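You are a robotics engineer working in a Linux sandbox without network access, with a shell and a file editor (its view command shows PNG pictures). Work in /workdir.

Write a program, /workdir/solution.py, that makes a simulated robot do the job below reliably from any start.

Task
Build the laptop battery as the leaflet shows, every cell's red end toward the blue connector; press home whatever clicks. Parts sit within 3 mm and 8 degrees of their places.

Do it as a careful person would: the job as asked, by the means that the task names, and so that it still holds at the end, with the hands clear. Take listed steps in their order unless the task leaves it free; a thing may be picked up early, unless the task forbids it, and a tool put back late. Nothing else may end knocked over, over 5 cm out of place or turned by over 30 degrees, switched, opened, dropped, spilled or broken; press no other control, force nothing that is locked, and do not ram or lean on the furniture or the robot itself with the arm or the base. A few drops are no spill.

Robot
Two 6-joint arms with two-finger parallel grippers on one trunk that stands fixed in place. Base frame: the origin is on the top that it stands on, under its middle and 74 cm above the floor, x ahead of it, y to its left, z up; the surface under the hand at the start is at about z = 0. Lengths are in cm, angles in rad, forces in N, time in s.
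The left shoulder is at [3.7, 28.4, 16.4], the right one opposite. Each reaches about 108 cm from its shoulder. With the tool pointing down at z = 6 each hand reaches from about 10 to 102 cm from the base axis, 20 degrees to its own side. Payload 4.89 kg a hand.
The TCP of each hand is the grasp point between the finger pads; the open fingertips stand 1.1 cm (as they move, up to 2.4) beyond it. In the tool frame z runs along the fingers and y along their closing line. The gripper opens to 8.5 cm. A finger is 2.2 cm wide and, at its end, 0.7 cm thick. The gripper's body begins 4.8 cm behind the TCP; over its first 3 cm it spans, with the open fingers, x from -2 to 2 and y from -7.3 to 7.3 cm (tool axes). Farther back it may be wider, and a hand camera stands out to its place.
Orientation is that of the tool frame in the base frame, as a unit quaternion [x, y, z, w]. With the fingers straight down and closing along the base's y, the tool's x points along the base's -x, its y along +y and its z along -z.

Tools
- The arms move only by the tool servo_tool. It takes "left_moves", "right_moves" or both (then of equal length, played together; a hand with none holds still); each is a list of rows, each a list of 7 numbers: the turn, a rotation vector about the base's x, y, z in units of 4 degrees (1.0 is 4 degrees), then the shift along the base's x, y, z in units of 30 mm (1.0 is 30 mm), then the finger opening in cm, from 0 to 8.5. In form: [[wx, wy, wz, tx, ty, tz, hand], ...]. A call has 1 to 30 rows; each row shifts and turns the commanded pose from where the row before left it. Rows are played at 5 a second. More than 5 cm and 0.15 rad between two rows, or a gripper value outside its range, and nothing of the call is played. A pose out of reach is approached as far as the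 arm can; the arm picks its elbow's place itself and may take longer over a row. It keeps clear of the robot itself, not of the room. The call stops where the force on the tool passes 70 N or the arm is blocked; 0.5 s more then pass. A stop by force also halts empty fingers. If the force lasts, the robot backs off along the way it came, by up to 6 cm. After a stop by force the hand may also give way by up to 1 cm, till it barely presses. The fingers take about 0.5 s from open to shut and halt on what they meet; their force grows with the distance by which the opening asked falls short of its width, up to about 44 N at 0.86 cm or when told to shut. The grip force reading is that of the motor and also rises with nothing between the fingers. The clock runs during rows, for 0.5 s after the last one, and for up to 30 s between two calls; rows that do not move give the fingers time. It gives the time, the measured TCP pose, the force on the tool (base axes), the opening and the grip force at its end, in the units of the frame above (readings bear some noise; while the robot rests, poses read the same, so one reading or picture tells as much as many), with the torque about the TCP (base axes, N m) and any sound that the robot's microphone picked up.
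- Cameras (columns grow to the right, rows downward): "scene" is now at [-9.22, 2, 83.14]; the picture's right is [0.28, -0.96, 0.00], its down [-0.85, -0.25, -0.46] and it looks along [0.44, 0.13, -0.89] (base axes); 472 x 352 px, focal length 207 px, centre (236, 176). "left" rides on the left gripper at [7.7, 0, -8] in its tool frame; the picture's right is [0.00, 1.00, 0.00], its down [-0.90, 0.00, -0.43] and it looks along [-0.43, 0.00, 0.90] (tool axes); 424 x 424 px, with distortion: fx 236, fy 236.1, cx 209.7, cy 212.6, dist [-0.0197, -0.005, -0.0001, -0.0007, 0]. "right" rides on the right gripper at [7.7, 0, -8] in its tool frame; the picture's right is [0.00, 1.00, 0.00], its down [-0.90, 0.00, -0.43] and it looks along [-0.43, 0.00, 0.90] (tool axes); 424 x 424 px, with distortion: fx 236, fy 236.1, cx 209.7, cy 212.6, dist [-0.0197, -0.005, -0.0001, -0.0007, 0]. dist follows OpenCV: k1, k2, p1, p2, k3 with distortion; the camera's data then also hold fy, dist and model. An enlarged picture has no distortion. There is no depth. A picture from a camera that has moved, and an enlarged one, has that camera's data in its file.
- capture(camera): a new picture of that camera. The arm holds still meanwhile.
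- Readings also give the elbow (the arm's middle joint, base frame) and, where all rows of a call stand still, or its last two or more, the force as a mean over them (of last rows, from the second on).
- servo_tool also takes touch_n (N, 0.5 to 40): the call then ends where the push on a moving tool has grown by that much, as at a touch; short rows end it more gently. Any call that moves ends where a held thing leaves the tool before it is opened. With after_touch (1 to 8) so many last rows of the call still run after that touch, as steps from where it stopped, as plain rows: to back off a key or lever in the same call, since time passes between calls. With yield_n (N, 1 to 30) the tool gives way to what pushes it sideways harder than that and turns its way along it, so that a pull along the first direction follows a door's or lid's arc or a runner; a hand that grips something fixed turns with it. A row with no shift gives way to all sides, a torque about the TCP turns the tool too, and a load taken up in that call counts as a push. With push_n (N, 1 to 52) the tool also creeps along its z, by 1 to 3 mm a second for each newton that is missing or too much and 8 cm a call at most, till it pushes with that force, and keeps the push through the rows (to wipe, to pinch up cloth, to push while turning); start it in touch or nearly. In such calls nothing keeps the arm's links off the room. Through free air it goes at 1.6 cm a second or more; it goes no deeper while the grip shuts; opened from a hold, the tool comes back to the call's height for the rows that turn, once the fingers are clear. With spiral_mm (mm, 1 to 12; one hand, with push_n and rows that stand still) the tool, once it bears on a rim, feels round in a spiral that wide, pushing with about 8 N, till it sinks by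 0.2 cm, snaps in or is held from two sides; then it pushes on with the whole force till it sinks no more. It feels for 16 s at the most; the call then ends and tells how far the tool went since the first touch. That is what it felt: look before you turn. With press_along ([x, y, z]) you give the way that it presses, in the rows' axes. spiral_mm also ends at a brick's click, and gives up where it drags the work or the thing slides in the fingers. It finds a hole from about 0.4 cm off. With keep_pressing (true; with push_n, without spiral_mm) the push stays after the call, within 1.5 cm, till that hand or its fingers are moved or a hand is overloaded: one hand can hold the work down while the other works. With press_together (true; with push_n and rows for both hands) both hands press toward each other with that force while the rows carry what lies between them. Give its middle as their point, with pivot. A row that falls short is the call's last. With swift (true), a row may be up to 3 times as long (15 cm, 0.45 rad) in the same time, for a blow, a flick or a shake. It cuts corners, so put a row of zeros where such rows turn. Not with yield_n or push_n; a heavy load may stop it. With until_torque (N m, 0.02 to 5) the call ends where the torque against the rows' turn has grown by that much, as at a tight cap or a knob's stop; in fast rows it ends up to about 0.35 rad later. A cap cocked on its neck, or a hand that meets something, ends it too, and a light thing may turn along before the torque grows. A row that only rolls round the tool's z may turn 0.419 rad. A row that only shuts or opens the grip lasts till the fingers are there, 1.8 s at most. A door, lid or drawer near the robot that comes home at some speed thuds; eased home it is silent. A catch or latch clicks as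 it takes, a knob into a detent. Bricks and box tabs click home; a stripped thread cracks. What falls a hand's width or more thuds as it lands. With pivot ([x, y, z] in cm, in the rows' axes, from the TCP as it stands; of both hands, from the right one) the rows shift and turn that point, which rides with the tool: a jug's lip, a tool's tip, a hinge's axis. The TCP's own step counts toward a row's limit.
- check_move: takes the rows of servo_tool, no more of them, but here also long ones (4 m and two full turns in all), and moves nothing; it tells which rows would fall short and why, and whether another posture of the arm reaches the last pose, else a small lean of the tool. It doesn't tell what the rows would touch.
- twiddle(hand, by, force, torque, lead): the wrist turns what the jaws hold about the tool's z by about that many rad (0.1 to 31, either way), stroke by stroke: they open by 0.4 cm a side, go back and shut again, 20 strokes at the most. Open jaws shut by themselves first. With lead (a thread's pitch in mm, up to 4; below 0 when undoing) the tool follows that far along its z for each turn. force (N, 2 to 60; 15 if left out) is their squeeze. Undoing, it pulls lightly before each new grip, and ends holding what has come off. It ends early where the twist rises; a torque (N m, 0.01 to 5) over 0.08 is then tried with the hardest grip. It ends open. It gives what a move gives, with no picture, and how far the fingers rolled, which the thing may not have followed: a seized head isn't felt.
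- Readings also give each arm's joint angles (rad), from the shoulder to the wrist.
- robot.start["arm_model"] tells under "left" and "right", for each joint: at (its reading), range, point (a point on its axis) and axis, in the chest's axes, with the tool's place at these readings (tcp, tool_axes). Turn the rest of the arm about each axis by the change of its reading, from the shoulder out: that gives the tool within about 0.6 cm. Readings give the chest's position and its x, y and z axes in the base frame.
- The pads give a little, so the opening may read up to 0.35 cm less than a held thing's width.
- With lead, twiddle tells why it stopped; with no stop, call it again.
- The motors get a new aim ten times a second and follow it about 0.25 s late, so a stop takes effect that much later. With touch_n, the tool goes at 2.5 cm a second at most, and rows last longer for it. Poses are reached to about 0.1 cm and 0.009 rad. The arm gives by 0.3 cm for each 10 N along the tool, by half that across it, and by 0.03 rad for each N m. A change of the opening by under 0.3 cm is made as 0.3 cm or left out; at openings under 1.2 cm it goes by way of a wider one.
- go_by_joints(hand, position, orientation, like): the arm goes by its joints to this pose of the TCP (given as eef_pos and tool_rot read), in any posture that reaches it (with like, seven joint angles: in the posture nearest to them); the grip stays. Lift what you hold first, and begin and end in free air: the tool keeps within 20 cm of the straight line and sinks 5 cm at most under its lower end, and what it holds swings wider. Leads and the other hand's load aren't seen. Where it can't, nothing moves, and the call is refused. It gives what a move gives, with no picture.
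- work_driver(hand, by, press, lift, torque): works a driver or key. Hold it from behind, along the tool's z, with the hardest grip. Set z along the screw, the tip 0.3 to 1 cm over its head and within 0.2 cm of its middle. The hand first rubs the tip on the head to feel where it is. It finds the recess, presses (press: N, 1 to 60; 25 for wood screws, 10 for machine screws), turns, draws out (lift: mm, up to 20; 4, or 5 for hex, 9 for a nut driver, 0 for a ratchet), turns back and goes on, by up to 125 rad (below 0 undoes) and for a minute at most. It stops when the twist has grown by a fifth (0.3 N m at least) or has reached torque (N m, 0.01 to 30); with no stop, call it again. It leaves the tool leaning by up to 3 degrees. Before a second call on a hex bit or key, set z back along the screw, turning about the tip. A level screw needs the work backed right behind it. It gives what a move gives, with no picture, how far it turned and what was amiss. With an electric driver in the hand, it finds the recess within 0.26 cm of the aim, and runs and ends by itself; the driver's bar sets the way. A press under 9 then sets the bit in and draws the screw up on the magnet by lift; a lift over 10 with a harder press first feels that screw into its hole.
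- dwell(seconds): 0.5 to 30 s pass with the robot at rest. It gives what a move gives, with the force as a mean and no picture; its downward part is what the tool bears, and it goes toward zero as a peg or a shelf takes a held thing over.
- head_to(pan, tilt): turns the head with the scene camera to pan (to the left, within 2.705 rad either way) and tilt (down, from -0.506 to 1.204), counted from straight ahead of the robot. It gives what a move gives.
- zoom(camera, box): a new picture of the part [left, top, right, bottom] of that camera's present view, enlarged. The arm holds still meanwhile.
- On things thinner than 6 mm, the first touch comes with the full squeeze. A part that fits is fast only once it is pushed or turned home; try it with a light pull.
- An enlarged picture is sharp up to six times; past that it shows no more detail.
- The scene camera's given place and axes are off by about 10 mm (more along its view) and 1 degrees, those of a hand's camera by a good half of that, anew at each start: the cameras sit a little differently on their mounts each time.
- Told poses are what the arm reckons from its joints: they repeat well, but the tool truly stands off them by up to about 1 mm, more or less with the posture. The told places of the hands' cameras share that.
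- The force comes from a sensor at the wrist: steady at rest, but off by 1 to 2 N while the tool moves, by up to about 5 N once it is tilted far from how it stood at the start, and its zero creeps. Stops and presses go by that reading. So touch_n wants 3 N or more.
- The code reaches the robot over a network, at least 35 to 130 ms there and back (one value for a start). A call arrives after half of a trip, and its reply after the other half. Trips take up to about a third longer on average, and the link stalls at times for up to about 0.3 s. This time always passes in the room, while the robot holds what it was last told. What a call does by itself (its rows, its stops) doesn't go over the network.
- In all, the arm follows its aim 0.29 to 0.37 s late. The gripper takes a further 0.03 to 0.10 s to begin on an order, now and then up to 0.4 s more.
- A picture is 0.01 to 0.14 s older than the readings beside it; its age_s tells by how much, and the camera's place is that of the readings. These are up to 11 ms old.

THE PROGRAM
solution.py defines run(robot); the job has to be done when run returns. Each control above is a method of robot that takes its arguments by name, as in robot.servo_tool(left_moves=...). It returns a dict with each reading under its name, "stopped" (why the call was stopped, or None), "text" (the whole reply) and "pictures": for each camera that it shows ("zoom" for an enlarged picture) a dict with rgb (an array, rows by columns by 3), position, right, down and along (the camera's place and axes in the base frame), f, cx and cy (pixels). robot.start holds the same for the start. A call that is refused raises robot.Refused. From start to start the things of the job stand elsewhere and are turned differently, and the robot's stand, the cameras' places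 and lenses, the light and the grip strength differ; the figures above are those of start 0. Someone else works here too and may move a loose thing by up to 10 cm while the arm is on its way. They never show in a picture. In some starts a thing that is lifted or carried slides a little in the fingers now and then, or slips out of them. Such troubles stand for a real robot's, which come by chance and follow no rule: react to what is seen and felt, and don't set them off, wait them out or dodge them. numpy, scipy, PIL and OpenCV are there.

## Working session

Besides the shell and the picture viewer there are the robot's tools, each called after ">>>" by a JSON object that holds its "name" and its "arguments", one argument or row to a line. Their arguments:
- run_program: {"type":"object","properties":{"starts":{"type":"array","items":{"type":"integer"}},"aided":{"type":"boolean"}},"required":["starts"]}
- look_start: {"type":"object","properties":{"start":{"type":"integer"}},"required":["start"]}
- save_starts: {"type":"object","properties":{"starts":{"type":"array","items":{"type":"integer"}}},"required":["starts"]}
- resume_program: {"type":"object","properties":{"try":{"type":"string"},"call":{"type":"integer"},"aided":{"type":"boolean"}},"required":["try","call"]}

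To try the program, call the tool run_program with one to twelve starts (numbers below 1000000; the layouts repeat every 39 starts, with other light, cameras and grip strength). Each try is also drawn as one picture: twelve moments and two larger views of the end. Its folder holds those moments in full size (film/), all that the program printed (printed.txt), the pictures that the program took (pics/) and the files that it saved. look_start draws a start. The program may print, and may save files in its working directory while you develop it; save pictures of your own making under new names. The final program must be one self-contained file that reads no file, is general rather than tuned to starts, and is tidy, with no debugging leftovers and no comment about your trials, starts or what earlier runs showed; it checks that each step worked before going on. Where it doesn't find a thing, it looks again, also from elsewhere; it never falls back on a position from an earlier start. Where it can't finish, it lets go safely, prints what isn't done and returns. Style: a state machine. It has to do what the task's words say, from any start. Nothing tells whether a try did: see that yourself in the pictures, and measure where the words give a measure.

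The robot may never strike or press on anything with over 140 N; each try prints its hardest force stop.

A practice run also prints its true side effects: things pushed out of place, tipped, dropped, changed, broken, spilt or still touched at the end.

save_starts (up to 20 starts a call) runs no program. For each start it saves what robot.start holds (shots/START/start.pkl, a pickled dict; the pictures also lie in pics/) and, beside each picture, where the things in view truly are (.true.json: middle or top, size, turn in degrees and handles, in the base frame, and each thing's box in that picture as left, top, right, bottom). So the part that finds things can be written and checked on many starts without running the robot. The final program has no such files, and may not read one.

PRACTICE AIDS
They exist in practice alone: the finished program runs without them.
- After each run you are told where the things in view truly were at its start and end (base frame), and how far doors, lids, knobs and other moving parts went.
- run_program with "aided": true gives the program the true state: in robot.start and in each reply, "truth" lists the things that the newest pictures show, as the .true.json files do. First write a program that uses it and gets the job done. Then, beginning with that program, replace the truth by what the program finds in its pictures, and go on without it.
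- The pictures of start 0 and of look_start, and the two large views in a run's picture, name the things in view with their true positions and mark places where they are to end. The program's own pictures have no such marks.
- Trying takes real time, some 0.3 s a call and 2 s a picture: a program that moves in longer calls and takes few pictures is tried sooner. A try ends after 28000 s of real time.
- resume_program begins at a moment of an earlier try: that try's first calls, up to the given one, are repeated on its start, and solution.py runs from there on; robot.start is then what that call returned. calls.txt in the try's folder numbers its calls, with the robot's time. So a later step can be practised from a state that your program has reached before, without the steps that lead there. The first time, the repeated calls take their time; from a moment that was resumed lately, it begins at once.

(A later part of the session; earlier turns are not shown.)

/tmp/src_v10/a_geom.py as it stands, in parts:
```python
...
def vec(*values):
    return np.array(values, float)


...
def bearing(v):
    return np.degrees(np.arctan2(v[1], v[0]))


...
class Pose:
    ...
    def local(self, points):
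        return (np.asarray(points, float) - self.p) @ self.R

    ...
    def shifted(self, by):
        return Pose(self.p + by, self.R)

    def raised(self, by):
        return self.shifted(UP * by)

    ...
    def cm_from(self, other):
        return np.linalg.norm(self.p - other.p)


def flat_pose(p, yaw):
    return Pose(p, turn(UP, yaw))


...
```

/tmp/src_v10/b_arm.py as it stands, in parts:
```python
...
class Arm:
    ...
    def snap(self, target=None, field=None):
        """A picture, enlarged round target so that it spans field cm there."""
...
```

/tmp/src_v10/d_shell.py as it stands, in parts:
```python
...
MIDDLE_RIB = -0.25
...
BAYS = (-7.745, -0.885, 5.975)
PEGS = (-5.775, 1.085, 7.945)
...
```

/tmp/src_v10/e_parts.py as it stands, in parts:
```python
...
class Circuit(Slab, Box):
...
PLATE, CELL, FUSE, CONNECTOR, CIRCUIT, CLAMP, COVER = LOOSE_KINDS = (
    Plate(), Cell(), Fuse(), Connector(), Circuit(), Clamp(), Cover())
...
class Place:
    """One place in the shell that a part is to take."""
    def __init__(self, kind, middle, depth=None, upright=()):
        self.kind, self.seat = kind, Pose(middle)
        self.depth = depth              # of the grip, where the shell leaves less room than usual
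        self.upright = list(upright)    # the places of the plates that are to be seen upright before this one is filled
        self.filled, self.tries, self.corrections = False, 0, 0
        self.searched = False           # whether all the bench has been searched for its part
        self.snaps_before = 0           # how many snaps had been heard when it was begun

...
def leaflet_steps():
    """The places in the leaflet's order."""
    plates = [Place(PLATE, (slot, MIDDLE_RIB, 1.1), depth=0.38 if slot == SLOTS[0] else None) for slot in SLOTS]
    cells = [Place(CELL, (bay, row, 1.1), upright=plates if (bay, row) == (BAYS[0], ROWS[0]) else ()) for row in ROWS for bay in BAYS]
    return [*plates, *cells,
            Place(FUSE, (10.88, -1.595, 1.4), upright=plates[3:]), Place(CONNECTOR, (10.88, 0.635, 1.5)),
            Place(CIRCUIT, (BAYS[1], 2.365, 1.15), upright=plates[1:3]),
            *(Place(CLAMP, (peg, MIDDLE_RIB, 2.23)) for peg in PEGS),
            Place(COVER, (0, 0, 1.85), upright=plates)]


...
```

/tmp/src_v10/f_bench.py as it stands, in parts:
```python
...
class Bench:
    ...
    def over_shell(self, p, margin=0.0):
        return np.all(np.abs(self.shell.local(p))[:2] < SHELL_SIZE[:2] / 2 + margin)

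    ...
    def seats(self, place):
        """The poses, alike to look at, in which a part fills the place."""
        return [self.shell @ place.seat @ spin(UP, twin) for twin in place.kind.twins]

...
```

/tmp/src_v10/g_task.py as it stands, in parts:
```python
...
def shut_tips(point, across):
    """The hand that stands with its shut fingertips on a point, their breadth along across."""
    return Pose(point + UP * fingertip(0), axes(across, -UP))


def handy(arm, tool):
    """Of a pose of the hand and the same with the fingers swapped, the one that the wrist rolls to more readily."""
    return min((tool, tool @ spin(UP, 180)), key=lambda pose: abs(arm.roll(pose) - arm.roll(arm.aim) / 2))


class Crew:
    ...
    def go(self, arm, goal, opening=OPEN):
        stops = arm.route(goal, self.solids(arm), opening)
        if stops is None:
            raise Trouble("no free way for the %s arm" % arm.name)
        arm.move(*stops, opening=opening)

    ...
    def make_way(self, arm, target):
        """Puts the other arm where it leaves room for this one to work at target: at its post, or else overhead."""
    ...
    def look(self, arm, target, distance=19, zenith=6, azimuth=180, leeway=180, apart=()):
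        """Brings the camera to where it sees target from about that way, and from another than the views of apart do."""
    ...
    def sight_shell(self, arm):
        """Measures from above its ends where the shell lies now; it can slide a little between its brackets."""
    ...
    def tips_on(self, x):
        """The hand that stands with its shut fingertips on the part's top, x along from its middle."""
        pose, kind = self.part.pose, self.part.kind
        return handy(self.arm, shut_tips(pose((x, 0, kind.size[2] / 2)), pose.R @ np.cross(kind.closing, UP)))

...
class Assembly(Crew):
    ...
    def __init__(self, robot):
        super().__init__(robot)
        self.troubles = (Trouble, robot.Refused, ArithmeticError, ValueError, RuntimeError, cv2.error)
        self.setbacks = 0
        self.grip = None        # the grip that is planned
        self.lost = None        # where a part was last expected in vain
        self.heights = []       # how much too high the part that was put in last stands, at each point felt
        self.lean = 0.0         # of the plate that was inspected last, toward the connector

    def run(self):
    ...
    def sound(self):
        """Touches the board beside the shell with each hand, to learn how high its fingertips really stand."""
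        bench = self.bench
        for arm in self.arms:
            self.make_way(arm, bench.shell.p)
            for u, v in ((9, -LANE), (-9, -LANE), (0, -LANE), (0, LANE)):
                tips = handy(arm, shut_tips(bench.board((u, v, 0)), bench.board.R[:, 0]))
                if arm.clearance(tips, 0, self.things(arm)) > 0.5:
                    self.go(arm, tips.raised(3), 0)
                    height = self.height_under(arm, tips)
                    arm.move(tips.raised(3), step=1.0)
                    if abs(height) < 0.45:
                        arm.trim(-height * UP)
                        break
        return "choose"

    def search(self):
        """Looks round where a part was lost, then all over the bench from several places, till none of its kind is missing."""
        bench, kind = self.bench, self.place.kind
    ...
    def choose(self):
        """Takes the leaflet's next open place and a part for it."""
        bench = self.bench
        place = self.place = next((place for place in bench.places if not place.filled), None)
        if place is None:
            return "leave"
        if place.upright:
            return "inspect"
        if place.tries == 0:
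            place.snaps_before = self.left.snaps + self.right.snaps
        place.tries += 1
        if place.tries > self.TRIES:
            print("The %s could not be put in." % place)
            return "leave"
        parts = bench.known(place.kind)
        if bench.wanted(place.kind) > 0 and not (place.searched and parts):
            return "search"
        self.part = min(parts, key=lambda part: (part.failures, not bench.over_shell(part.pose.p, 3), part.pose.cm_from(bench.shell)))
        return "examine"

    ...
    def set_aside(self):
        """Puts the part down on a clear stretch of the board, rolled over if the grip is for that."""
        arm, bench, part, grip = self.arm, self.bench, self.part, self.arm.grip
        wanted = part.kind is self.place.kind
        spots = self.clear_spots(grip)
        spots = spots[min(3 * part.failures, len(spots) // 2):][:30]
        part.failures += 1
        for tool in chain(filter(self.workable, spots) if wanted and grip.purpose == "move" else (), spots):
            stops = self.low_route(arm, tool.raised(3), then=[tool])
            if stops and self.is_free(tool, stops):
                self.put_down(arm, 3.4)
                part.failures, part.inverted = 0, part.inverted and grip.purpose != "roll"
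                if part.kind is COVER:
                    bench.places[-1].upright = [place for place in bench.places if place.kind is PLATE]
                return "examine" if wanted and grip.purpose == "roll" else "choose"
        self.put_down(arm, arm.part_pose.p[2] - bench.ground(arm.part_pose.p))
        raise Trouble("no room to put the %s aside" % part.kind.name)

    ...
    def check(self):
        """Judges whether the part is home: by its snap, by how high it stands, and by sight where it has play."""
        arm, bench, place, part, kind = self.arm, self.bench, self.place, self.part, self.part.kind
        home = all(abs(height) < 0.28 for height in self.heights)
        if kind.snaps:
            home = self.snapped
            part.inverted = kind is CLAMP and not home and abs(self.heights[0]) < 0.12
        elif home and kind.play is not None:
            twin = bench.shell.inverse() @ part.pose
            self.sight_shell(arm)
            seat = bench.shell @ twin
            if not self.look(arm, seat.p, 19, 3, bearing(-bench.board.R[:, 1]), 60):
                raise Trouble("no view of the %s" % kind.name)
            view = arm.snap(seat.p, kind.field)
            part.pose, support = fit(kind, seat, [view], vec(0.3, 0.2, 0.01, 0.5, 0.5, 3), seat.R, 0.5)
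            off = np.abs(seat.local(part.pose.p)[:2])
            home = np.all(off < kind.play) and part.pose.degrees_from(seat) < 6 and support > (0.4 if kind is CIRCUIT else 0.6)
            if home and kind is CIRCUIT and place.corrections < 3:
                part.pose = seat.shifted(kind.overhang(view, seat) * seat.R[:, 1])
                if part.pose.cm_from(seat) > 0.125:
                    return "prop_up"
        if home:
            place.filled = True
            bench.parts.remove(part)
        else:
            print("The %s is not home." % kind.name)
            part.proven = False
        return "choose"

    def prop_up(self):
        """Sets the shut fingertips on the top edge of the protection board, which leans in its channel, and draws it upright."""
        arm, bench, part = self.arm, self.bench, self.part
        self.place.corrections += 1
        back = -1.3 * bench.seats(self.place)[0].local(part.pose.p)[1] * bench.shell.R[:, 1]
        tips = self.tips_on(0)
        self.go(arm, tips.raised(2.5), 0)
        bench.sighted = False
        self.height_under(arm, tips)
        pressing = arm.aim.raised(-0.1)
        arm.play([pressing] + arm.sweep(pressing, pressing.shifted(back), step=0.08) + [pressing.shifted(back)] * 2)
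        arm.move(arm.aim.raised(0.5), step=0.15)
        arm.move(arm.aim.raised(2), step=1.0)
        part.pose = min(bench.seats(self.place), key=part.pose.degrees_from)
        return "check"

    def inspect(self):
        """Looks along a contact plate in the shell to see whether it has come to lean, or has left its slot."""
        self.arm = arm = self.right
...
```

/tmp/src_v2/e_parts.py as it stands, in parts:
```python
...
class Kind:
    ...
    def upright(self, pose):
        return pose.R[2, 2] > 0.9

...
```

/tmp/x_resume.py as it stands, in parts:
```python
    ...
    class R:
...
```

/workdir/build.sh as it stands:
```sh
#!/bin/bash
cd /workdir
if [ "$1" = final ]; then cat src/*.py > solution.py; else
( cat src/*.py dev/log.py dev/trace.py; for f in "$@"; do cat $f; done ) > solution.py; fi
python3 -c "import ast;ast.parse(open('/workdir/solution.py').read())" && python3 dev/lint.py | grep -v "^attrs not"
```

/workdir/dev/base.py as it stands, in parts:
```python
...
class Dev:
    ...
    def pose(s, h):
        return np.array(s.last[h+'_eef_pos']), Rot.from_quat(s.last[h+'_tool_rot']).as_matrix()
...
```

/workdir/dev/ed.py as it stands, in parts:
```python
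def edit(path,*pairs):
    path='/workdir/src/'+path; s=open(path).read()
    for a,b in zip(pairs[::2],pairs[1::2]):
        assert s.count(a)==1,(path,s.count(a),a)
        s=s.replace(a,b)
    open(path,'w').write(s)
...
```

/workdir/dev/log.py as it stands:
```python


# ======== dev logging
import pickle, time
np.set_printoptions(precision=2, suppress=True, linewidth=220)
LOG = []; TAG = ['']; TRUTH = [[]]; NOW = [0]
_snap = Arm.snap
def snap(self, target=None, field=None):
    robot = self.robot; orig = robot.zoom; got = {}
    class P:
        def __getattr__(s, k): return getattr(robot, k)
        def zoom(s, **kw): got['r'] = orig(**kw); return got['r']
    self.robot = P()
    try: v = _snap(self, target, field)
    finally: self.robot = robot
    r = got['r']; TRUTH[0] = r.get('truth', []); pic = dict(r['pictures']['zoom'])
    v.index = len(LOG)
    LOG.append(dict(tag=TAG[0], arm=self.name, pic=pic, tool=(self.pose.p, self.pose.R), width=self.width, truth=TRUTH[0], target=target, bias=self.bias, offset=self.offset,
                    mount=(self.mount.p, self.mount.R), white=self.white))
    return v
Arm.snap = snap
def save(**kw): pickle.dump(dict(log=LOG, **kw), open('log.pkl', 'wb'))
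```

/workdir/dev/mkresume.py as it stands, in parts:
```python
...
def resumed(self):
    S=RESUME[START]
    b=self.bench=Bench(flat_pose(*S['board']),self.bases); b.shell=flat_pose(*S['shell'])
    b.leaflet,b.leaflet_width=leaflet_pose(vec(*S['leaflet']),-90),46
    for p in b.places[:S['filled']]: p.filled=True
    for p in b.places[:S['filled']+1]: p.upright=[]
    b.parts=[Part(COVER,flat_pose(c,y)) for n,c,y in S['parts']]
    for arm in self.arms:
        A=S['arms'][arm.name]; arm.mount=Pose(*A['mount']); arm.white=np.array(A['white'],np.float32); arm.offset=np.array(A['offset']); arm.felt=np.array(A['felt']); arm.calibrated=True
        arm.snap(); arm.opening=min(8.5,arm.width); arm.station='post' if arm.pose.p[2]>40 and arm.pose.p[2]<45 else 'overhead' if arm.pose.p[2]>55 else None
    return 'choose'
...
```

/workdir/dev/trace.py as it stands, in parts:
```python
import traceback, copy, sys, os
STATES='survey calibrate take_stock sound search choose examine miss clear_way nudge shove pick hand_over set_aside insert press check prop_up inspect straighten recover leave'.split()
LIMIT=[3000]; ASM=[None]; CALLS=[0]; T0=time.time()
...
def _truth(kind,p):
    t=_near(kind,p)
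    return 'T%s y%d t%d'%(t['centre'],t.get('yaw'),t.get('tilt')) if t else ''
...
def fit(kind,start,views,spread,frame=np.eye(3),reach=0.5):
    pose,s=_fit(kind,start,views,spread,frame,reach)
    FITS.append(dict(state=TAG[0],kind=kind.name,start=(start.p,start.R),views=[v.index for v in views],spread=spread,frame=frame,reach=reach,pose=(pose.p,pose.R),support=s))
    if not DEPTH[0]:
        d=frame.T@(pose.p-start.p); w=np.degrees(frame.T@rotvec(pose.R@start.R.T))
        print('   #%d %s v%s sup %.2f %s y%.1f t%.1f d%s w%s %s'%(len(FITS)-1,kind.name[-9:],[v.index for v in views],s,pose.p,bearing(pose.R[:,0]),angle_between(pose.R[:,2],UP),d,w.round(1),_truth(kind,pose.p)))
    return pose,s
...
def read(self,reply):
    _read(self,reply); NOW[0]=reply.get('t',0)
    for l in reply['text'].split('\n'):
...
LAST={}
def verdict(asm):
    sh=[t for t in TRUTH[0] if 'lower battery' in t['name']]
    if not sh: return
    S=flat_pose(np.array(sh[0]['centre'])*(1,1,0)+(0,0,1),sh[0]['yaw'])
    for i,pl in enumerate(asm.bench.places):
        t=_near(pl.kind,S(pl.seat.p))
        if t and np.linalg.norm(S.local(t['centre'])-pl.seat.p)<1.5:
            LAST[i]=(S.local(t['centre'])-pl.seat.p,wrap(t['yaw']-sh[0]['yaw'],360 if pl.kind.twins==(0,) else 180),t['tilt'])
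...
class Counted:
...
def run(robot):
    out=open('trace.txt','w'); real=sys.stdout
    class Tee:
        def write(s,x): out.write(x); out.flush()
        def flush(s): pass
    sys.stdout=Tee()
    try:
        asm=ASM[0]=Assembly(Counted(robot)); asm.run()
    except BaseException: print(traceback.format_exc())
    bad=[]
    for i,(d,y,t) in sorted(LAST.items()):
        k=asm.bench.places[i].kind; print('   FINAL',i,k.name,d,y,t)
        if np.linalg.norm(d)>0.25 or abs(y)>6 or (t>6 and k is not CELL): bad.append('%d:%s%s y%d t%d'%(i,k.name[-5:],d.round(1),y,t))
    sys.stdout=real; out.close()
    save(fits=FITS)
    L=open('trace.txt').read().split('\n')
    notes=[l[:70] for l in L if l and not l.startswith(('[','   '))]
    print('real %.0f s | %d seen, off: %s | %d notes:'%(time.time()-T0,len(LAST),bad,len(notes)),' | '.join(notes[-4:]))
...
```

```bash
cd /workdir && cat dev/ed.py && cat > /tmp/e1.py <<'EOF'
exec(open('/workdir/dev/ed.py').read())
edit('g_task.py',
'''        self.lean = 0.0         # of the plate that was inspected last, toward the connector
''','''        self.lean = 0.0         # of the plate that was inspected last, in degrees toward the connector
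        self.overhang = 0.0     # of the protection board's top edge, toward the far side
''',
'''        if place.upright:
            return "inspect"
''','''        if place.upright:
            return "inspect_plate" if place.upright[0].kind is PLATE else "inspect_circuit"
''',
'''[place for place in bench.places if place.kind is PLATE]''','''[place for place in bench.places if isinstance(place.kind, Slab)]''',
'''            view = arm.snap(seat.p, kind.field)
            part.pose, support = fit(kind, seat, [view], vec(0.3, 0.2, 0.01, 0.5, 0.5, 3), seat.R, 0.5)
''','''            part.pose, support = fit(kind, seat, [arm.snap(seat.p, kind.field)], vec(0.3, 0.2, 0.01, 0.5, 0.5, 3), seat.R, 0.5)
''',
'''            if home and kind is CIRCUIT and place.corrections < 3:
                part.pose = seat.shifted(kind.overhang(view, seat) * seat.R[:, 1])
                if part.pose.cm_from(seat) > 0.125:
                    return "prop_up"
''','',
'''    def prop_up(self):
        """Sets the shut fingertips on the top edge of the protection board, which leans in its channel, and draws it upright."""
        arm, bench, part = self.arm, self.bench, self.part
        self.place.corrections += 1
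        back = -1.3 * bench.seats(self.place)[0].local(part.pose.p)[1] * bench.shell.R[:, 1]
        tips = self.tips_on(0)
        self.go(arm, tips.raised(2.5), 0)
''','''    # keeping the thin parts upright

    def inspect_circuit(self):
        """Looks down on the protection board to see whether it leans in its channel."""
        self.arm = arm = self.right
        bench, circuit = self.bench, self.place.upright[0]
        self.sight_shell(arm)
        self.make_way(arm, bench.shell.p)
        seat = bench.seats(circuit)[0]
        if circuit.corrections < 8 and self.look(arm, seat.p, 19, 3, bearing(-bench.board.R[:, 1]), 60):
            self.overhang = CIRCUIT.overhang(arm.snap(seat.p, CIRCUIT.field), seat)
            if abs(self.overhang) > 0.125:
                circuit.corrections += 1
                return "prop_up"
        self.place.upright.pop(0)
        return "choose"

    def prop_up(self):
        """Sets the shut fingertips on the leaning board's top edge, between two clamps, and draws it upright."""
        arm, bench = self.arm, self.bench
        seat = bench.seats(self.place.upright[0])[0]
        tips = handy(arm, shut_tips(seat((-1.0, self.overhang, CIRCUIT.size[2] / 2)), seat.R[:, 0]))
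        back = -1.3 * self.overhang * seat.R[:, 1]
        self.go(arm, tips.raised(2.5), 0)
''',
'''        part.pose = min(bench.seats(self.place), key=part.pose.degrees_from)
        return "check"

    def inspect(self):
''','''        return "choose"

    def inspect_plate(self):
''')
edit('e_parts.py',
'''    return [*plates, *cells,
            Place(FUSE, (10.88, -1.595, 1.4), upright=plates[3:]), Place(CONNECTOR, (10.88, 0.635, 1.5)),
            Place(CIRCUIT, (BAYS[1], 2.365, 1.15), upright=plates[1:3]),
            *(Place(CLAMP, (peg, MIDDLE_RIB, 2.23)) for peg in PEGS),
            Place(COVER, (0, 0, 1.85), upright=plates)]
''','''    fuse, connector = Place(FUSE, (10.88, -1.595, 1.4), upright=plates[3:]), Place(CONNECTOR, (10.88, 0.635, 1.5))
    circuit = Place(CIRCUIT, (BAYS[1], 2.365, 1.15), upright=plates[1:3])
    clamps = [Place(CLAMP, (peg, MIDDLE_RIB, 2.23), upright=[circuit] if peg == PEGS[0] else ()) for peg in PEGS]
    return [*plates, *cells, fuse, connector, circuit, *clamps, Place(COVER, (0, 0, 1.85), upright=[*plates, circuit])]
''',
'# the places of the plates that are','# the places of the thin parts that are')
EOF
python3 /tmp/e1.py && sed -i 's/check prop_up inspect straighten/check inspect_circuit prop_up inspect_plate straighten/' dev/trace.py && cat >> dev/trace.py <<'EOF'
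_oh=Circuit.overhang
def overhang(self,view,seat):
    r=_oh(self,view,seat); print('   overhang v%d %.2f'%(view.index,r),_truth(self,seat.p)); return r
Circuit.overhang=overhang
EOF
./build.sh && grep -n "^\[" runs/055_start219/trace.txt | tail -32; grep -n "^\[" runs/055_start221/trace.txt | tail -12
```

```text
def edit(path,*pairs):
    path='/workdir/src/'+path; s=open(path).read()
    for a,b in zip(pairs[::2],pairs[1::2]):
        assert s.count(a)==1,(path,s.count(a),a)
        s=s.replace(a,b)
    open(path,'w').write(s)
def between(path,a,b,new):
    path='/workdir/src/'+path; s=open(path).read()
    assert s.count(a)==1,(path,s.count(a),a)
    i=s.index(a); j=s.index(b,i); open(path,'w').write(s[:i]+new+s[j:])
unused globals []
attrs never used []
lines 2603 longest 145
351:[examine] t=1070 call=813 cell clamp [ 1.08 -0.25]
356:[pick] t=1078 call=826 
359:[insert] t=1091 call=835 
362:[recover] t=1093 call=837 
364:[examine] t=1098 call=840 cell clamp [ 1.08 -0.25]
369:[pick] t=1106 call=853 
372:[insert] t=1118 call=860 
378:[press] t=1137 call=874 
389:[check] t=1160 call=891 
391:[examine] t=1160 call=891 cell clamp [ 1.08 -0.25]
396:[pick] t=1167 call=904 
399:[set_aside] t=1181 call=911 
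403:[examine] t=1199 call=921 cell clamp [ 1.08 -0.25]
408:[pick] t=1213 call=936 
412:[insert] t=1227 call=944 
418:[press] t=1242 call=954 
425:[check] t=1259 call=966 
426:[examine] t=1259 call=966 cell clamp [ 7.95 -0.25]
431:[pick] t=1268 call=979 
434:[insert] t=1279 call=986 
440:[press] t=1298 call=1000 
446:[check] t=1314 call=1011 
447:[inspect] t=1314 call=1011 
450:[inspect] t=1320 call=1020 
452:[inspect] t=1322 call=1023 
454:[inspect] t=1324 call=1026 
456:[examine] t=1325 call=1029 upper shell [0. 0.]
460:[pick] t=1330 call=1036 
463:[insert] t=1344 call=1043 
470:[press] t=1371 call=1062 
478:[check] t=1400 call=1081 
479:[leave] t=1400 call=1081 
396:[press] t=1130 call=875 
403:[check] t=1147 call=887 
404:[inspect] t=1147 call=887 
407:[inspect] t=1153 call=896 
409:[inspect] t=1155 call=899 
411:[inspect] t=1156 call=902 
413:[examine] t=1158 call=905 upper shell [0. 0.]
417:[pick] t=1163 call=912 
420:[insert] t=1177 call=919 
427:[press] t=1202 call=937 
436:[check] t=1233 call=957 
437:[leave] t=1233 call=957 
```

```bash
cd /workdir && python3 dev/mkresume.py 055_start221:16:887 055_start219:16:1011 && sed -i "s/b.places\[:S\['filled'\]+1\]/b.places[:S['filled']]/" /tmp/x_resume.py && grep -n "upright" /tmp/x_resume.py && ./build.sh /tmp/x_resume.py; sed -n 884,890p runs/055_start221/calls.txt | cut -c1-160
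```

```text
dict_keys([221, 219]) [6.0, 42.0, 0.0]
8:    for p in b.places[:S['filled']]: p.upright=[]
unused globals []
attrs never used []
lines 2603 longest 145
884 1141.4 s servo_tool
885 1142.8 s servo_tool
886 1145.7 s servo_tool
887 1147.2 s servo_tool
888 1147.5 s check_move
889 1149.0 s servo_tool
890 1149.1 s zoom
```

>>> {"name": "resume_program", "arguments": {
  "try": "055_start221",
  "call": 887,
  "aided": true
}}

```text
start 221: the program ran to its end; ended at 1534 s after 302 calls; force stops 0; side effects: none; picture: runs/056_start221/film.png
truly, at the start (base frame, cm): green battery cell middle [31.0, 36.3, 1.9], turned 48.0 degrees; green battery cell middle [22.8, 23.7, 1.9], turned 90.0 degrees; green battery cell middle [24.8, 33.2, 1.9], turned -96.0 degrees; green battery cell middle [28.2, 23.7, 1.9], turned -90.0 degrees; green battery cell middle [53.1, 36.6, 0.9], turned 115.0 degrees; green battery cell middle [34.4, 27.3, 2.1], turned -97.0 degrees; protection board middle [21.8, 5.5, 2.0], turned -90.0 degrees; cell clamp middle [31.5, -12.5, 2.0], turned -82.0 degrees; cell clamp middle [31.5, -17.7, 2.0], turned -100.0 degrees; cell clamp middle [31.5, -22.9, 2.0], turned -86.0 degrees; connector block middle [41.7, -11.6, 1.6], turned 112.0 degrees; thermal fuse middle [40.2, -23.8, 1.4], turned -74.0 degrees; upper battery shell middle [39.5, 5.5, 1.8], turned -90.0 degrees; battery leaflet middle [56.5, 3.5, 13.3], turned -87.0 degrees; orange cloth middle [28.8, -53.1, 1.7], its own corners [[26.4, -49.2, 0.1], [21.1, -56.9, 0.3], [31.8, -61.6, 0.1], [39.6, -44.0, 0.1]], 29% lying open; lower battery shell middle [29.8, 5.5, 2.2], turned -90.0 degrees
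truly, at the end (base frame, cm): contact plate middle [29.7, 16.8, 2.1], turned -90.0 degrees; contact plate middle [29.6, 9.9, 2.1], turned -90.0 degrees; contact plate middle [29.6, 3.0, 2.1], turned -90.0 degrees; contact plate middle [29.6, -3.9, 2.1], turned -90.0 degrees; green battery cell middle [28.5, 6.4, 2.1], turned -90.0 degrees; green battery cell middle [30.7, 6.5, 2.1], turned -90.0 degrees; green battery cell middle [30.8, -0.4, 2.1], turned -90.0 degrees; green battery cell middle [30.7, 13.3, 2.1], turned -90.0 degrees; green battery cell middle [28.6, -0.4, 2.1], turned -91.0 degrees; green battery cell middle [28.5, 13.4, 2.1], turned -90.0 degrees; protection board middle [32.3, 6.3, 2.1], turned -90.0 degrees; cell clamp middle [29.7, 11.3, 3.2], turned -90.0 degrees; cell clamp middle [29.7, 4.4, 3.2], turned -90.0 degrees; cell clamp middle [29.7, -2.5, 3.2], turned -90.0 degrees; connector block middle [30.5, -5.4, 2.5], turned -90.0 degrees; upper battery shell middle [29.9, 5.5, 2.8], turned -90.0 degrees
real 1691 s | 0 seen, off: [] | 2 notes: The upper shell is not home. | The battery is built.
```

```bash
cd /workdir && cut -c1-200 runs/056_start221/trace.txt | head -150; ls runs/056_start221
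```

```text
[inspect_plate] t=1148 call=2 
   shell v2 [29.77  5.58  1.07] y-90.06 d[0.   0.01] 
   standing act plate v[4] #9 sup 0.78 [29.5  16.72  2.15] y-90.5 t2.9 R2[ 0.05 -0.    1.  ] T[29.5, 16.7, 2.1] y-90 t0
[inspect_plate] t=1154 call=11 
   standing act plate v[5] #18 sup 0.81 [29.51  9.94  2.15] y-89.6 t0.2 R2[-0. -0.  1.] T[29.5, 9.9, 2.1] y-90 t0
[inspect_plate] t=1156 call=14 
   standing act plate v[6] #27 sup 0.73 [29.53  3.    2.18] y-90.3 t2.4 R2[ 0.04 -0.    1.  ] T[29.5, 3.0, 2.1] y-90 t0
[inspect_plate] t=1158 call=17 
   standing act plate v[7] #36 sup 0.84 [29.52 -3.81  2.18] y-89.9 t1.3 R2[-0.02 -0.    1.  ] T[29.5, -3.9, 2.1] y-90 t0
[inspect_circuit] t=1160 call=20 
   overhang v8 -0.17 T[32.1, 6.5, 2.2] y-90 t9
[prop_up] t=1162 call=23 
   feel (5,) touch left [0.02 0.04 0.66] F [-0.4 -0.7  2.5] w 0.0 
[inspect_circuit] t=1174 call=29 
   shell v9 [29.77  5.58  1.07] y-90.10 d[-0.    0.01] 
   overhang v11 0.05 T[32.2, 6.5, 2.2] y-90 t0
[examine] t=1182 call=38 upper shell [0. 0.]
   recognise per shell v[12, 13] #65 sup 0.82 [39.49  5.49  1.91] y-90.0 t0.0 R2[0. 0. 1.] 
   take_in v12 {}
   plan right fit cost 0.0 open 7.00 roll 48 z[ 0. -0. -1.] 1.1s
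[pick] t=1185 call=45 
   #66 per shell v[14] sup 0.83 [39.51  5.49  1.91] y-90.0 t0.0 d[ 0.02 -0.01 -0.  ] w[-0. -0. -0.] 
   take w 5.62 (5.60) F [-0.8 -0.2  6.4]
[insert] t=1199 call=52 
   #92 per shell v[15] sup 0.90 [29.72  5.53  6.02] y-90.0 t0.3 d[0.   0.   0.04] w[0.  0.1 0.2] 
   #93 per shell v[15] sup 0.91 [29.72  5.54  5.99] y-90.0 t0.4 d[-0.01  0.    0.07] w[-0.   0.   0.2] 
   feel (5,) free left [-0.   -0.06  0.04] F [ 0.7 -0.4  1.4] w 5.62  in shell [ 0.05 -0.01  2.04]
   feel (8,) touch left [0.04 0.03 1.51] F [-0.2 -0.8  1.9] w 5.62  in shell [-0.04  0.05  1.09]
   feel (8,) touch left [0.03 0.01 1.52] F [ 0.6 -0.5  3.2] w 5.62  in shell [-0.02 -0.05  1.1 ]
   feel (8,) touch left [0.02 0.06 1.36] F [ 0.4 -0.5  3.2] w 5.62  in shell [-0.07  0.08  0.94]
   feel (8,) touch left [0.06 0.03 1.21] F [ 0.3 -0.1  3. ] w 5.62  in shell [-0.17  0.05  0.79]
   feel (8,) touch left [0.1  0.06 1.47] F [ 0.4 -0.5  2.4] w 5.62  in shell [-0.18  0.04  1.05]
   feel (8,) touch left [0.06 0.05 1.22] F [ 0.8 -0.1  2.3] w 5.62  in shell [-0.19  0.11  0.8 ]
   feel (8,) touch left [0.02 0.06 1.19] F [ 0.7 -0.6  2.8] w 5.62  in shell [-0.33  0.02  0.77]
   feel (8,) touch left [-0.   -0.02  1.39] F [ 0.8 -0.8  0.2] w 5.62  in shell [-0.2  -0.08  0.97]
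   feel (8,) touch left [-0.01 -0.02  0.72] F [ 0.5 -0.7  2. ] w 5.62  in shell [-0.2   0.06  0.3 ]
   feel (8,) touch left [0.09 0.04 1.4 ] F [ 1.  -0.6  2.3] w 5.62  in shell [-0.29  0.24  0.98]
   feel (8,) touch left [-0.02  0.03  0.68] F [ 0.8 -0.3  2.2] w 5.62  in shell [-0.39  0.06  0.26]
[press] t=1297 call=118 
   feel (5,) touch left [-0.01 -0.06  0.95] F [ 0.4 -1.1  2.5] w 0.0 
      pushing F [-2.5 -3.1 30.4] pose [29.79  5.53  6.27] aim [29.66  5.39  5.14]
      pushing F [-1.  -1.5 34.6] pose [29.79  5.52  6.26] aim [29.61  5.32  4.89]
      pushing F [-2.2 -2.5 42. ] pose [29.8   5.53  6.25] aim [29.59  5.29  4.64]
      pushing F [-0.2 -0.6 46.2] pose [29.8   5.52  6.25] aim [29.55  5.24  4.39]
      pushing F [-1.  -1.3 50.9] pose [29.8   5.52  6.25] aim [29.54  5.23  4.21]
   push snaps 0 F [ 0.5 -1.   1.6] dz -0.02
   feel (5,) touch left [0.01 0.05 0.92] F [ 1.1 -0.9  2. ] w 0.0 
   feel (5,) touch left [ 0.   -0.06  0.75] F [ 1.2 -0.5  2. ] w 0.0 
      pushing F [-1.4 -4.1 28.3] pose [29.78 13.54  6.09] aim [29.72 13.4   4.94]
      pushing F [-1.5 -1.5 32.9] pose [29.78 13.54  6.09] aim [29.7  13.32  4.69]
      pushing F [-2.8 -3.1 40.1] pose [29.78 13.54  6.08] aim [29.67 13.29  4.44]
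      pushing F [-0.9 -0.3 43.6] pose [29.77 13.53  6.07] aim [29.61 13.23  4.19]
      pushing F [-1.2 -1.2 48.3] pose [29.77 13.54  6.07] aim [29.59 13.22  3.94]
      pushing F [-2.1 -2.4 52.9] pose [29.77 13.54  6.06] aim [29.57 13.2   3.83]
   push snaps 0 F [ 0.9 -0.9  2.5] dz -0.01
   feel (5,) touch left [ 0.01 -0.02  0.73] F [ 0.3 -1.3  2.2] w 0.0 
   feel (5,) touch left [0.05 0.07 1.1 ] F [ 0.7 -0.8  1.8] w 0.0 
      pushing F [-0.8 -2.4 30.8] pose [29.79 -2.34  6.45] aim [29.71 -2.41  5.29]
      pushing F [-1.6 -3.7 36.2] pose [29.79 -2.34  6.44] aim [29.69 -2.46  5.04]
      pushing F [-3.2 -1.4 43.9] pose [29.79 -2.34  6.43] aim [29.66 -2.54  4.79]
      pushing F [-1.6 -2.1 48.3] pose [29.79 -2.34  6.43] aim [29.6  -2.56  4.54]
      pushing F [-1.6  1.  50.8] pose [29.79 -2.35  6.43] aim [29.56 -2.61  4.43]
   push snaps 0 F [ 0.1 -0.5  0.8] dz 0.00
   feel (5,) touch left [-0.   -0.06  1.11] F [ 0.9 -0.5  1.5] w 0.0 
   heights [0.22 0.03 0.41] snapped False
[check] t=1361 call=167 
The upper shell is not home.
[examine] t=1361 call=167 upper shell [0. 0.]
   recognise per shell v[16, 17] #150 sup 0.66 [29.8   6.    3.14] y-90.3 t1.3 R2[0.02 0.01 1.  ] 
   take_in v16 {}
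   plan right move cost 9.0 open 7.00 roll 39 z[ 0.01 -0.02 -1.  ] 1.3s
[pick] t=1367 call=174 
   #151 per shell v[18] sup 0.85 [29.8   5.99  3.14] y-90.3 t1.3 d[ 0.   -0.01  0.  ] w[ 0. -0.  0.] 
   take w 5.62 (5.60) F [ 0.9 -0.3  0.6]
[set_aside] t=1381 call=181 
   spots 14 failures 0
   take_in v19 {}
   feel (4,) touch left [0.01 0.05 0.22] F [ 1.4 -1.1  1.5] w 5.62 
[inspect_plate] t=1393 call=189 
   shell v20 [29.88  5.58  1.07] y-90.06 d[-0.    0.11] 
   standing act plate v[22] #186 sup 0.74 [29.64 16.78  2.18] y-90.5 t2.2 R2[ 0.04 -0.    1.  ] T[29.7, 16.8, 2.1] y-90 t0
[inspect_plate] t=1402 call=198 
   standing act plate v[23] #195 sup 0.83 [29.61  9.93  2.15] y-89.5 t0.1 R2[-0. -0.  1.] T[29.6, 9.9, 2.1] y-89 t0
[inspect_plate] t=1403 call=201 
   standing act plate v[24] #204 sup 0.80 [29.59  3.07  2.13] y-90.5 t0.6 R2[-0.01  0.    1.  ] T[29.6, 3.0, 2.1] y-90 t0
[inspect_plate] t=1407 call=206 
   standing act plate v[25] #213 sup 0.82 [29.62 -3.83  2.18] y-89.9 t1.2 R2[-0.02 -0.    1.  ] T[29.6, -3.9, 2.1] y-90 t0
[inspect_circuit] t=1409 call=209 
   overhang v26 -0.23 T[32.2, 6.5, 2.2] y-90 t10
[prop_up] t=1411 call=212 
   feel (5,) touch left [0.02 0.05 0.64] F [ 1.  -0.9  2. ] w 0.0 
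[inspect_circuit] t=1426 call=220 
   shell v27 [29.88  5.6   1.07] y-90.10 d[-0.02 -0.01] 
   overhang v29 0.09 T[32.3, 6.5, 2.2] y-90 t0
[examine] t=1434 call=229 upper shell [0. 0.]
   recognise per shell v[30, 31] #242 sup 0.82 [39.28  5.58  1.92] y-90.2 t0.0 R2[0. 0. 1.] 
   take_in v30 {}
   plan right fit cost 0.0 open 7.00 roll 48 z[ 0. -0. -1.] 1.0s
[pick] t=1438 call=236 
   #243 per shell v[32] sup 0.80 [39.31  5.56  1.92] y-90.2 t0.0 d[ 0.03 -0.03 -0.  ] w[-0. -0. -0.] 
   take w 5.62 (5.60) F [ 0.9 -1.5  0.8]
[insert] t=1451 call=243 
   #269 per shell v[33] sup 0.89 [29.82  5.5   6.06] y-90.5 t0.3 d[-0.01 -0.01  0.04] w[ 0.  -0.2 -0. ] 
   #270 per shell v[33] sup 0.90 [29.82  5.51  6.03] y-90.5 t0.3 d[-0.02 -0.01  0.08] w[ 0.  -0.3 -0. ] 
   feel (5,) free left [-0.02 -0.09  0.09] F [ 0.9 -1.   0.2] w 5.62  in shell [ 0.09 -0.02  2.09]
   feel (8,) touch left [0.03 0.06 1.44] F [ 1. -1.  2.] w 5.62  in shell [-0.05  0.03  1.02]
   feel (8,) touch left [ 0.06 -0.04  1.5 ] F [ 1.  -1.   2.4] w 5.62  in shell [ 0.04 -0.    1.08]
   feel (8,) touch left [-0.05  0.04  1.42] F [ 0.9 -0.9  3. ] w 5.62  in shell [-0.04  0.02  1.  ]
   feel (8,) touch left [0.   0.02 1.45] F [ 0.5 -1.1  3.3] w 5.62  in shell [-0.14  0.    1.03]
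   feel (8,) touch left [-0.01  0.02  0.61] F [ 1.6 -0.6  1.9] w 5.62  in shell [ 0.11 -0.01  0.19]
[press] t=1499 call=276 
   feel (5,) touch left [-0.03  0.03  0.77] F [ 1.2 -0.9  2. ] w 0.0 
      pushing F [-1.6 -1.7 29.7] pose [29.91  5.63  6.11] aim [29.79  5.51  4.96]
   !! heard: snap t=1509.5 [29.86  5.6   6.02]
      pushing F [-2.  -2.2 32.5] pose [29.86  5.6   6.02] aim [29.76  5.47  4.71]
   push snaps 1 F [ 1.2 -0.9  0.9] dz -0.05
   feel (5,) touch left [-0.02 -0.05  0.64] F [ 1.1 -0.9  2.2] w 0.0 
   feel (5,) touch left [0.02 0.06 0.64] F [ 2.1 -1.   1.7] w 0.0 
   feel (5,) touch left [ 0.01 -0.    0.66] F [ 0.7 -1.3  2. ] w 0.0 
   heights [-0.06 -0.06 -0.04] snapped True
[check] t=1531 call=297 
[leave] t=1531 call=297 
The battery is built.
calls.txt
film
film.png
log.pkl
pics
printed.txt
solution.py
trace.txt
```

```bash
cd /workdir && python3 - <<'EOF'
s=open('dev/trace.py').read()
a="""    bad=[]
    for i,(d,y,t) in sorted(LAST.items()):"""
b="""    try:
        if TRUTH[0] and asm.bench:
            BEFORE=dict(LAST); LAST.clear(); TAG[0]='end'
            for arm in asm.arms: arm.snap(asm.bench.shell.p,30)
            if 12 not in LAST and asm.look(asm.right,asm.bench.shell.p,22,3,180,60): asm.right.snap(asm.bench.shell.p,30); asm.right.snap()
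            print('   under the cover:',sorted(LAST))
            for i in BEFORE: LAST.setdefault(i,BEFORE[i])
    except BaseException: print(traceback.format_exc())
    bad=[]
    for i,(d,y,t) in sorted(LAST.items()):"""
assert s.count(a)==1
s=s.replace(a,b)
a="""    if not sh: return
    S=flat_pose(np.array(sh[0]['centre'])*(1,1,0)+(0,0,1),sh[0]['yaw'])
"""
b="""    if not sh: sh=[dict(centre=asm.bench.shell.p,yaw=round(bearing(asm.bench.shell.R[:,0])))]
    S=flat_pose(np.array(sh[0]['centre'])*(1,1,0)+(0,0,1),sh[0]['yaw'])
"""
assert s.count(a)==1
s=s.replace(a,b)
open('dev/trace.py','w').write(s)
EOF
./build.sh /tmp/x_resume.py
```

```text
unused globals []
attrs never used []
lines 2603 longest 145
```

>>> {"name": "resume_program", "arguments": {
  "try": "055_start221",
  "call": 887,
  "aided": true
}}

```text
start 221: the program ran to its end; ended at 1301 s after 125 calls; force stops 0; side effects: none; picture: runs/057_start221/film.png
truly, at the start (base frame, cm): green battery cell middle [31.0, 36.3, 1.9], turned 48.0 degrees; green battery cell middle [22.8, 23.7, 1.9], turned 90.0 degrees; green battery cell middle [24.8, 33.2, 1.9], turned -96.0 degrees; green battery cell middle [28.2, 23.7, 1.9], turned -90.0 degrees; green battery cell middle [53.1, 36.6, 0.9], turned 115.0 degrees; green battery cell middle [34.4, 27.3, 2.1], turned -97.0 degrees; protection board middle [21.8, 5.5, 2.0], turned -90.0 degrees; cell clamp middle [31.5, -12.5, 2.0], turned -82.0 degrees; cell clamp middle [31.5, -17.7, 2.0], turned -100.0 degrees; cell clamp middle [31.5, -22.9, 2.0], turned -86.0 degrees; connector block middle [41.7, -11.6, 1.6], turned 112.0 degrees; thermal fuse middle [40.2, -23.8, 1.4], turned -74.0 degrees; upper battery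 shell middle [39.5, 5.5, 1.8], turned -90.0 degrees; battery leaflet middle [56.5, 3.5, 13.3], turned -87.0 degrees; orange cloth middle [28.8, -53.1, 1.7], its own corners [[26.4, -49.2, 0.1], [21.1, -56.9, 0.3], [31.8, -61.6, 0.1], [39.6, -44.0, 0.1]], 29% lying open; lower battery shell middle [29.8, 5.5, 2.2], turned -90.0 degrees
truly, at the end (base frame, cm): contact plate middle [29.6, 16.8, 2.1], turned -90.0 degrees; contact plate middle [29.6, 9.9, 2.1], turned -90.0 degrees; contact plate middle [29.7, 3.0, 2.1], turned -90.0 degrees; contact plate middle [29.7, -3.9, 2.1], turned -90.0 degrees; green battery cell middle [28.5, 6.5, 2.1], turned -90.0 degrees; green battery cell middle [30.7, 6.5, 2.1], turned -90.0 degrees; green battery cell middle [30.7, -0.4, 2.1], turned -90.0 degrees; green battery cell middle [30.7, 13.4, 2.1], turned -90.0 degrees; green battery cell middle [28.5, -0.4, 2.1], turned -91.0 degrees; green battery cell middle [28.5, 13.4, 2.1], turned -90.0 degrees; protection board middle [32.3, 6.5, 2.1], turned -90.0 degrees; cell clamp middle [29.6, 11.3, 3.2], turned -90.0 degrees; cell clamp middle [29.6, 4.5, 3.2], turned -90.0 degrees; cell clamp middle [29.6, -2.4, 3.2], turned -90.0 degrees; connector block middle [30.5, -5.3, 2.5], turned -90.0 degrees; upper battery shell middle [29.9, 5.6, 2.8], turned -90.0 degrees
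real 221 s | 16 seen, off: [] | 1 notes: The battery is built.
```

```bash
cd /workdir && cut -c1-200 runs/057_start221/trace.txt | tail -62
```

```text
[inspect_plate] t=1148 call=2 
   shell v2 [29.78  5.6   1.07] y-90.20 d[-0.02  0.02] 
   standing act plate v[4] #9 sup 0.79 [29.54 16.73  2.16] y-90.5 t2.3 R2[ 0.04 -0.    1.  ] T[29.5, 16.7, 2.1] y-90 t0
[inspect_plate] t=1154 call=11 
   standing act plate v[5] #18 sup 0.83 [29.51  9.94  2.14] y-89.6 t0.0 R2[-0. -0.  1.] T[29.5, 9.9, 2.1] y-90 t0
[inspect_plate] t=1156 call=14 
   standing act plate v[6] #27 sup 0.76 [29.51  2.99  2.16] y-90.2 t2.3 R2[ 0.04 -0.    1.  ] T[29.5, 3.0, 2.1] y-90 t0
[inspect_plate] t=1158 call=17 
   standing act plate v[7] #36 sup 0.83 [29.51 -3.82  2.19] y-89.9 t1.8 R2[-0.03 -0.    1.  ] T[29.5, -3.9, 2.1] y-90 t0
[inspect_circuit] t=1159 call=20 
   overhang v8 -0.21 T[32.1, 6.5, 2.2] y-90 t9
[prop_up] t=1162 call=23 
   feel (5,) touch left [ 0.03 -0.    0.68] F [ 0.1 -0.6  1.6] w 0.0 
[inspect_circuit] t=1174 call=29 
   shell v9 [29.78  5.57  1.07] y-89.96 d[0.03 0.  ] 
   overhang v11 0.04 T[32.2, 6.5, 2.2] y-90 t0
[examine] t=1183 call=39 upper shell [0. 0.]
   recognise per shell v[12, 13] #65 sup 0.84 [39.5   5.49  1.91] y-90.0 t0.0 R2[0. 0. 1.] 
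   take_in v12 {}
   plan right fit cost 0.0 open 7.00 roll 48 z[ 0. -0. -1.] 1.1s
[pick] t=1188 call=48 
   #66 per shell v[14] sup 0.82 [39.49  5.51  1.91] y-90.0 t0.0 d[-0.01  0.01 -0.  ] w[-0. -0. -0.] 
   take w 5.62 (5.60) F [ 0.1 -0.7  1.3]
[insert] t=1203 call=55 
   #92 per shell v[15] sup 0.89 [29.73  5.55  5.99] y-90.0 t0.2 d[-0.    0.01  0.03] w[ 0.  -0.4 -0.1] 
   #93 per shell v[15] sup 0.90 [29.73  5.55  5.97] y-90.0 t0.2 d[-0.01  0.01  0.05] w[ 0.  -0.5 -0.1] 
   feel (5,) free left [-0.05  0.06  0.03] F [ 0.4 -0.4  0.8] w 5.62  in shell [-0.05 -0.05  2.03]
   feel (8,) touch left [0.07 0.08 1.33] F [ 0.  -0.1  2.3] w 5.62  in shell [-0.09  0.06  0.91]
   feel (8,) touch left [ 0.05 -0.03  1.45] F [ 0.1 -0.7  2.2] w 5.62  in shell [ 0.03 -0.01  1.03]
   feel (8,) touch left [0.   0.02 0.97] F [0.5 0.2 1.7] w 5.62  in shell [0.   0.07 0.55]
   feel (8,) touch left [0.04 0.   1.37] F [ 0.3 -0.6  2.9] w 5.62  in shell [-0.03  0.19  0.95]
   feel (8,) touch left [-0.02 -0.08  0.95] F [ 0.2 -0.4  2.6] w 5.62  in shell [-0.03  0.06  0.53]
   feel (8,) touch left [-0.05  0.08  0.55] F [ 0.9 -1.3  2.5] w 5.62  in shell [-0.    0.05  0.13]
[press] t=1266 call=98 
   feel (5,) touch left [-0.05  0.09  0.75] F [ 0.3 -0.3  1.9] w 0.0 
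   !! heard: snap t=1276.4 [29.75  5.7   5.99]
      pushing F [-2.2 -3.4 28.2] pose [29.75  5.7   5.99] aim [29.66  5.59  4.94]
   push snaps 1 F [ 0.4 -1.   0.5] dz -0.07
   feel (5,) touch left [ 0.   -0.08  0.62] F [ 0.5 -0.9  1.1] w 0.0 
   feel (5,) touch left [-0.02  0.05  0.59] F [ 0.5 -0.5  1.3] w 0.0 
   feel (5,) touch left [ 0.01 -0.02  0.62] F [ 0.5 -0.7  1.7] w 0.0 
   heights [-0.08 -0.11 -0.08] snapped True
[check] t=1298 call=118 
[leave] t=1298 call=118 
The battery is built.
   under the cover: [0, 1, 2, 3, 4, 5, 6, 7, 8, 9, 10, 11, 12, 13, 14, 15]
   FINAL 0 contact plate [-0.06  0.07  0.  ] 0.0 0
   FINAL 1 contact plate [-0.02  0.07  0.  ] 0.0 0
   FINAL 2 contact plate [0.02 0.17 0.  ] 0.0 0
   FINAL 3 contact plate [0.06 0.17 0.  ] 0.0 0
   FINAL 4 cell [-0.09  0.07  0.  ] 0.0 0
   FINAL 5 cell [-0.05  0.07  0.  ] 0.0 0
   FINAL 6 cell [-0.01  0.07  0.  ] 0.0 112
   FINAL 7 cell [-0.09  0.07  0.  ] 0.0 67
   FINAL 8 cell [-0.05  0.07  0.  ] 0.0 45
   FINAL 9 cell [-0.01  0.07  0.  ] -1.0 68
   FINAL 10 thermal fuse [-0.01  0.11  0.  ] 0.0 0
   FINAL 11 connector [-0.01  0.08  0.  ] 0.0 0
   FINAL 12 protection board [-0.05  0.15 -0.05] 0.0 0
   FINAL 13 cell clamp [ 0.04  0.07 -0.03] 0.0 0
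   FINAL 14 cell clamp [-0.02  0.07 -0.03] 0.0 0
   FINAL 15 cell clamp [ 0.02  0.07 -0.03] 0.0 0
```

```bash
cd /workdir && python3 - <<'EOF'
s=open('dev/trace.py').read()
a="""    if not sh: sh=[dict("""
b="""    if not sh and TAG[0]!='end': return
    if not sh: sh=[t for t in TRUTH[0] if 'upper battery' in t['name'] and asm.bench.over_shell(np.array(t['centre']))]
    if not sh: sh=[dict("""
assert s.count(a)==1
s=s.replace(a,b)
a="""print('   under the cover:',sorted(LAST))"""
b="""print('   under the cover:',sorted(LAST),'before',BEFORE.get(12),'after',LAST.get(12))"""
assert s.count(a)==1
s=s.replace(a,b)
open('dev/trace.py','w').write(s)
EOF
./build.sh
```

```text
unused globals []
attrs never used []
lines 2603 longest 145
```

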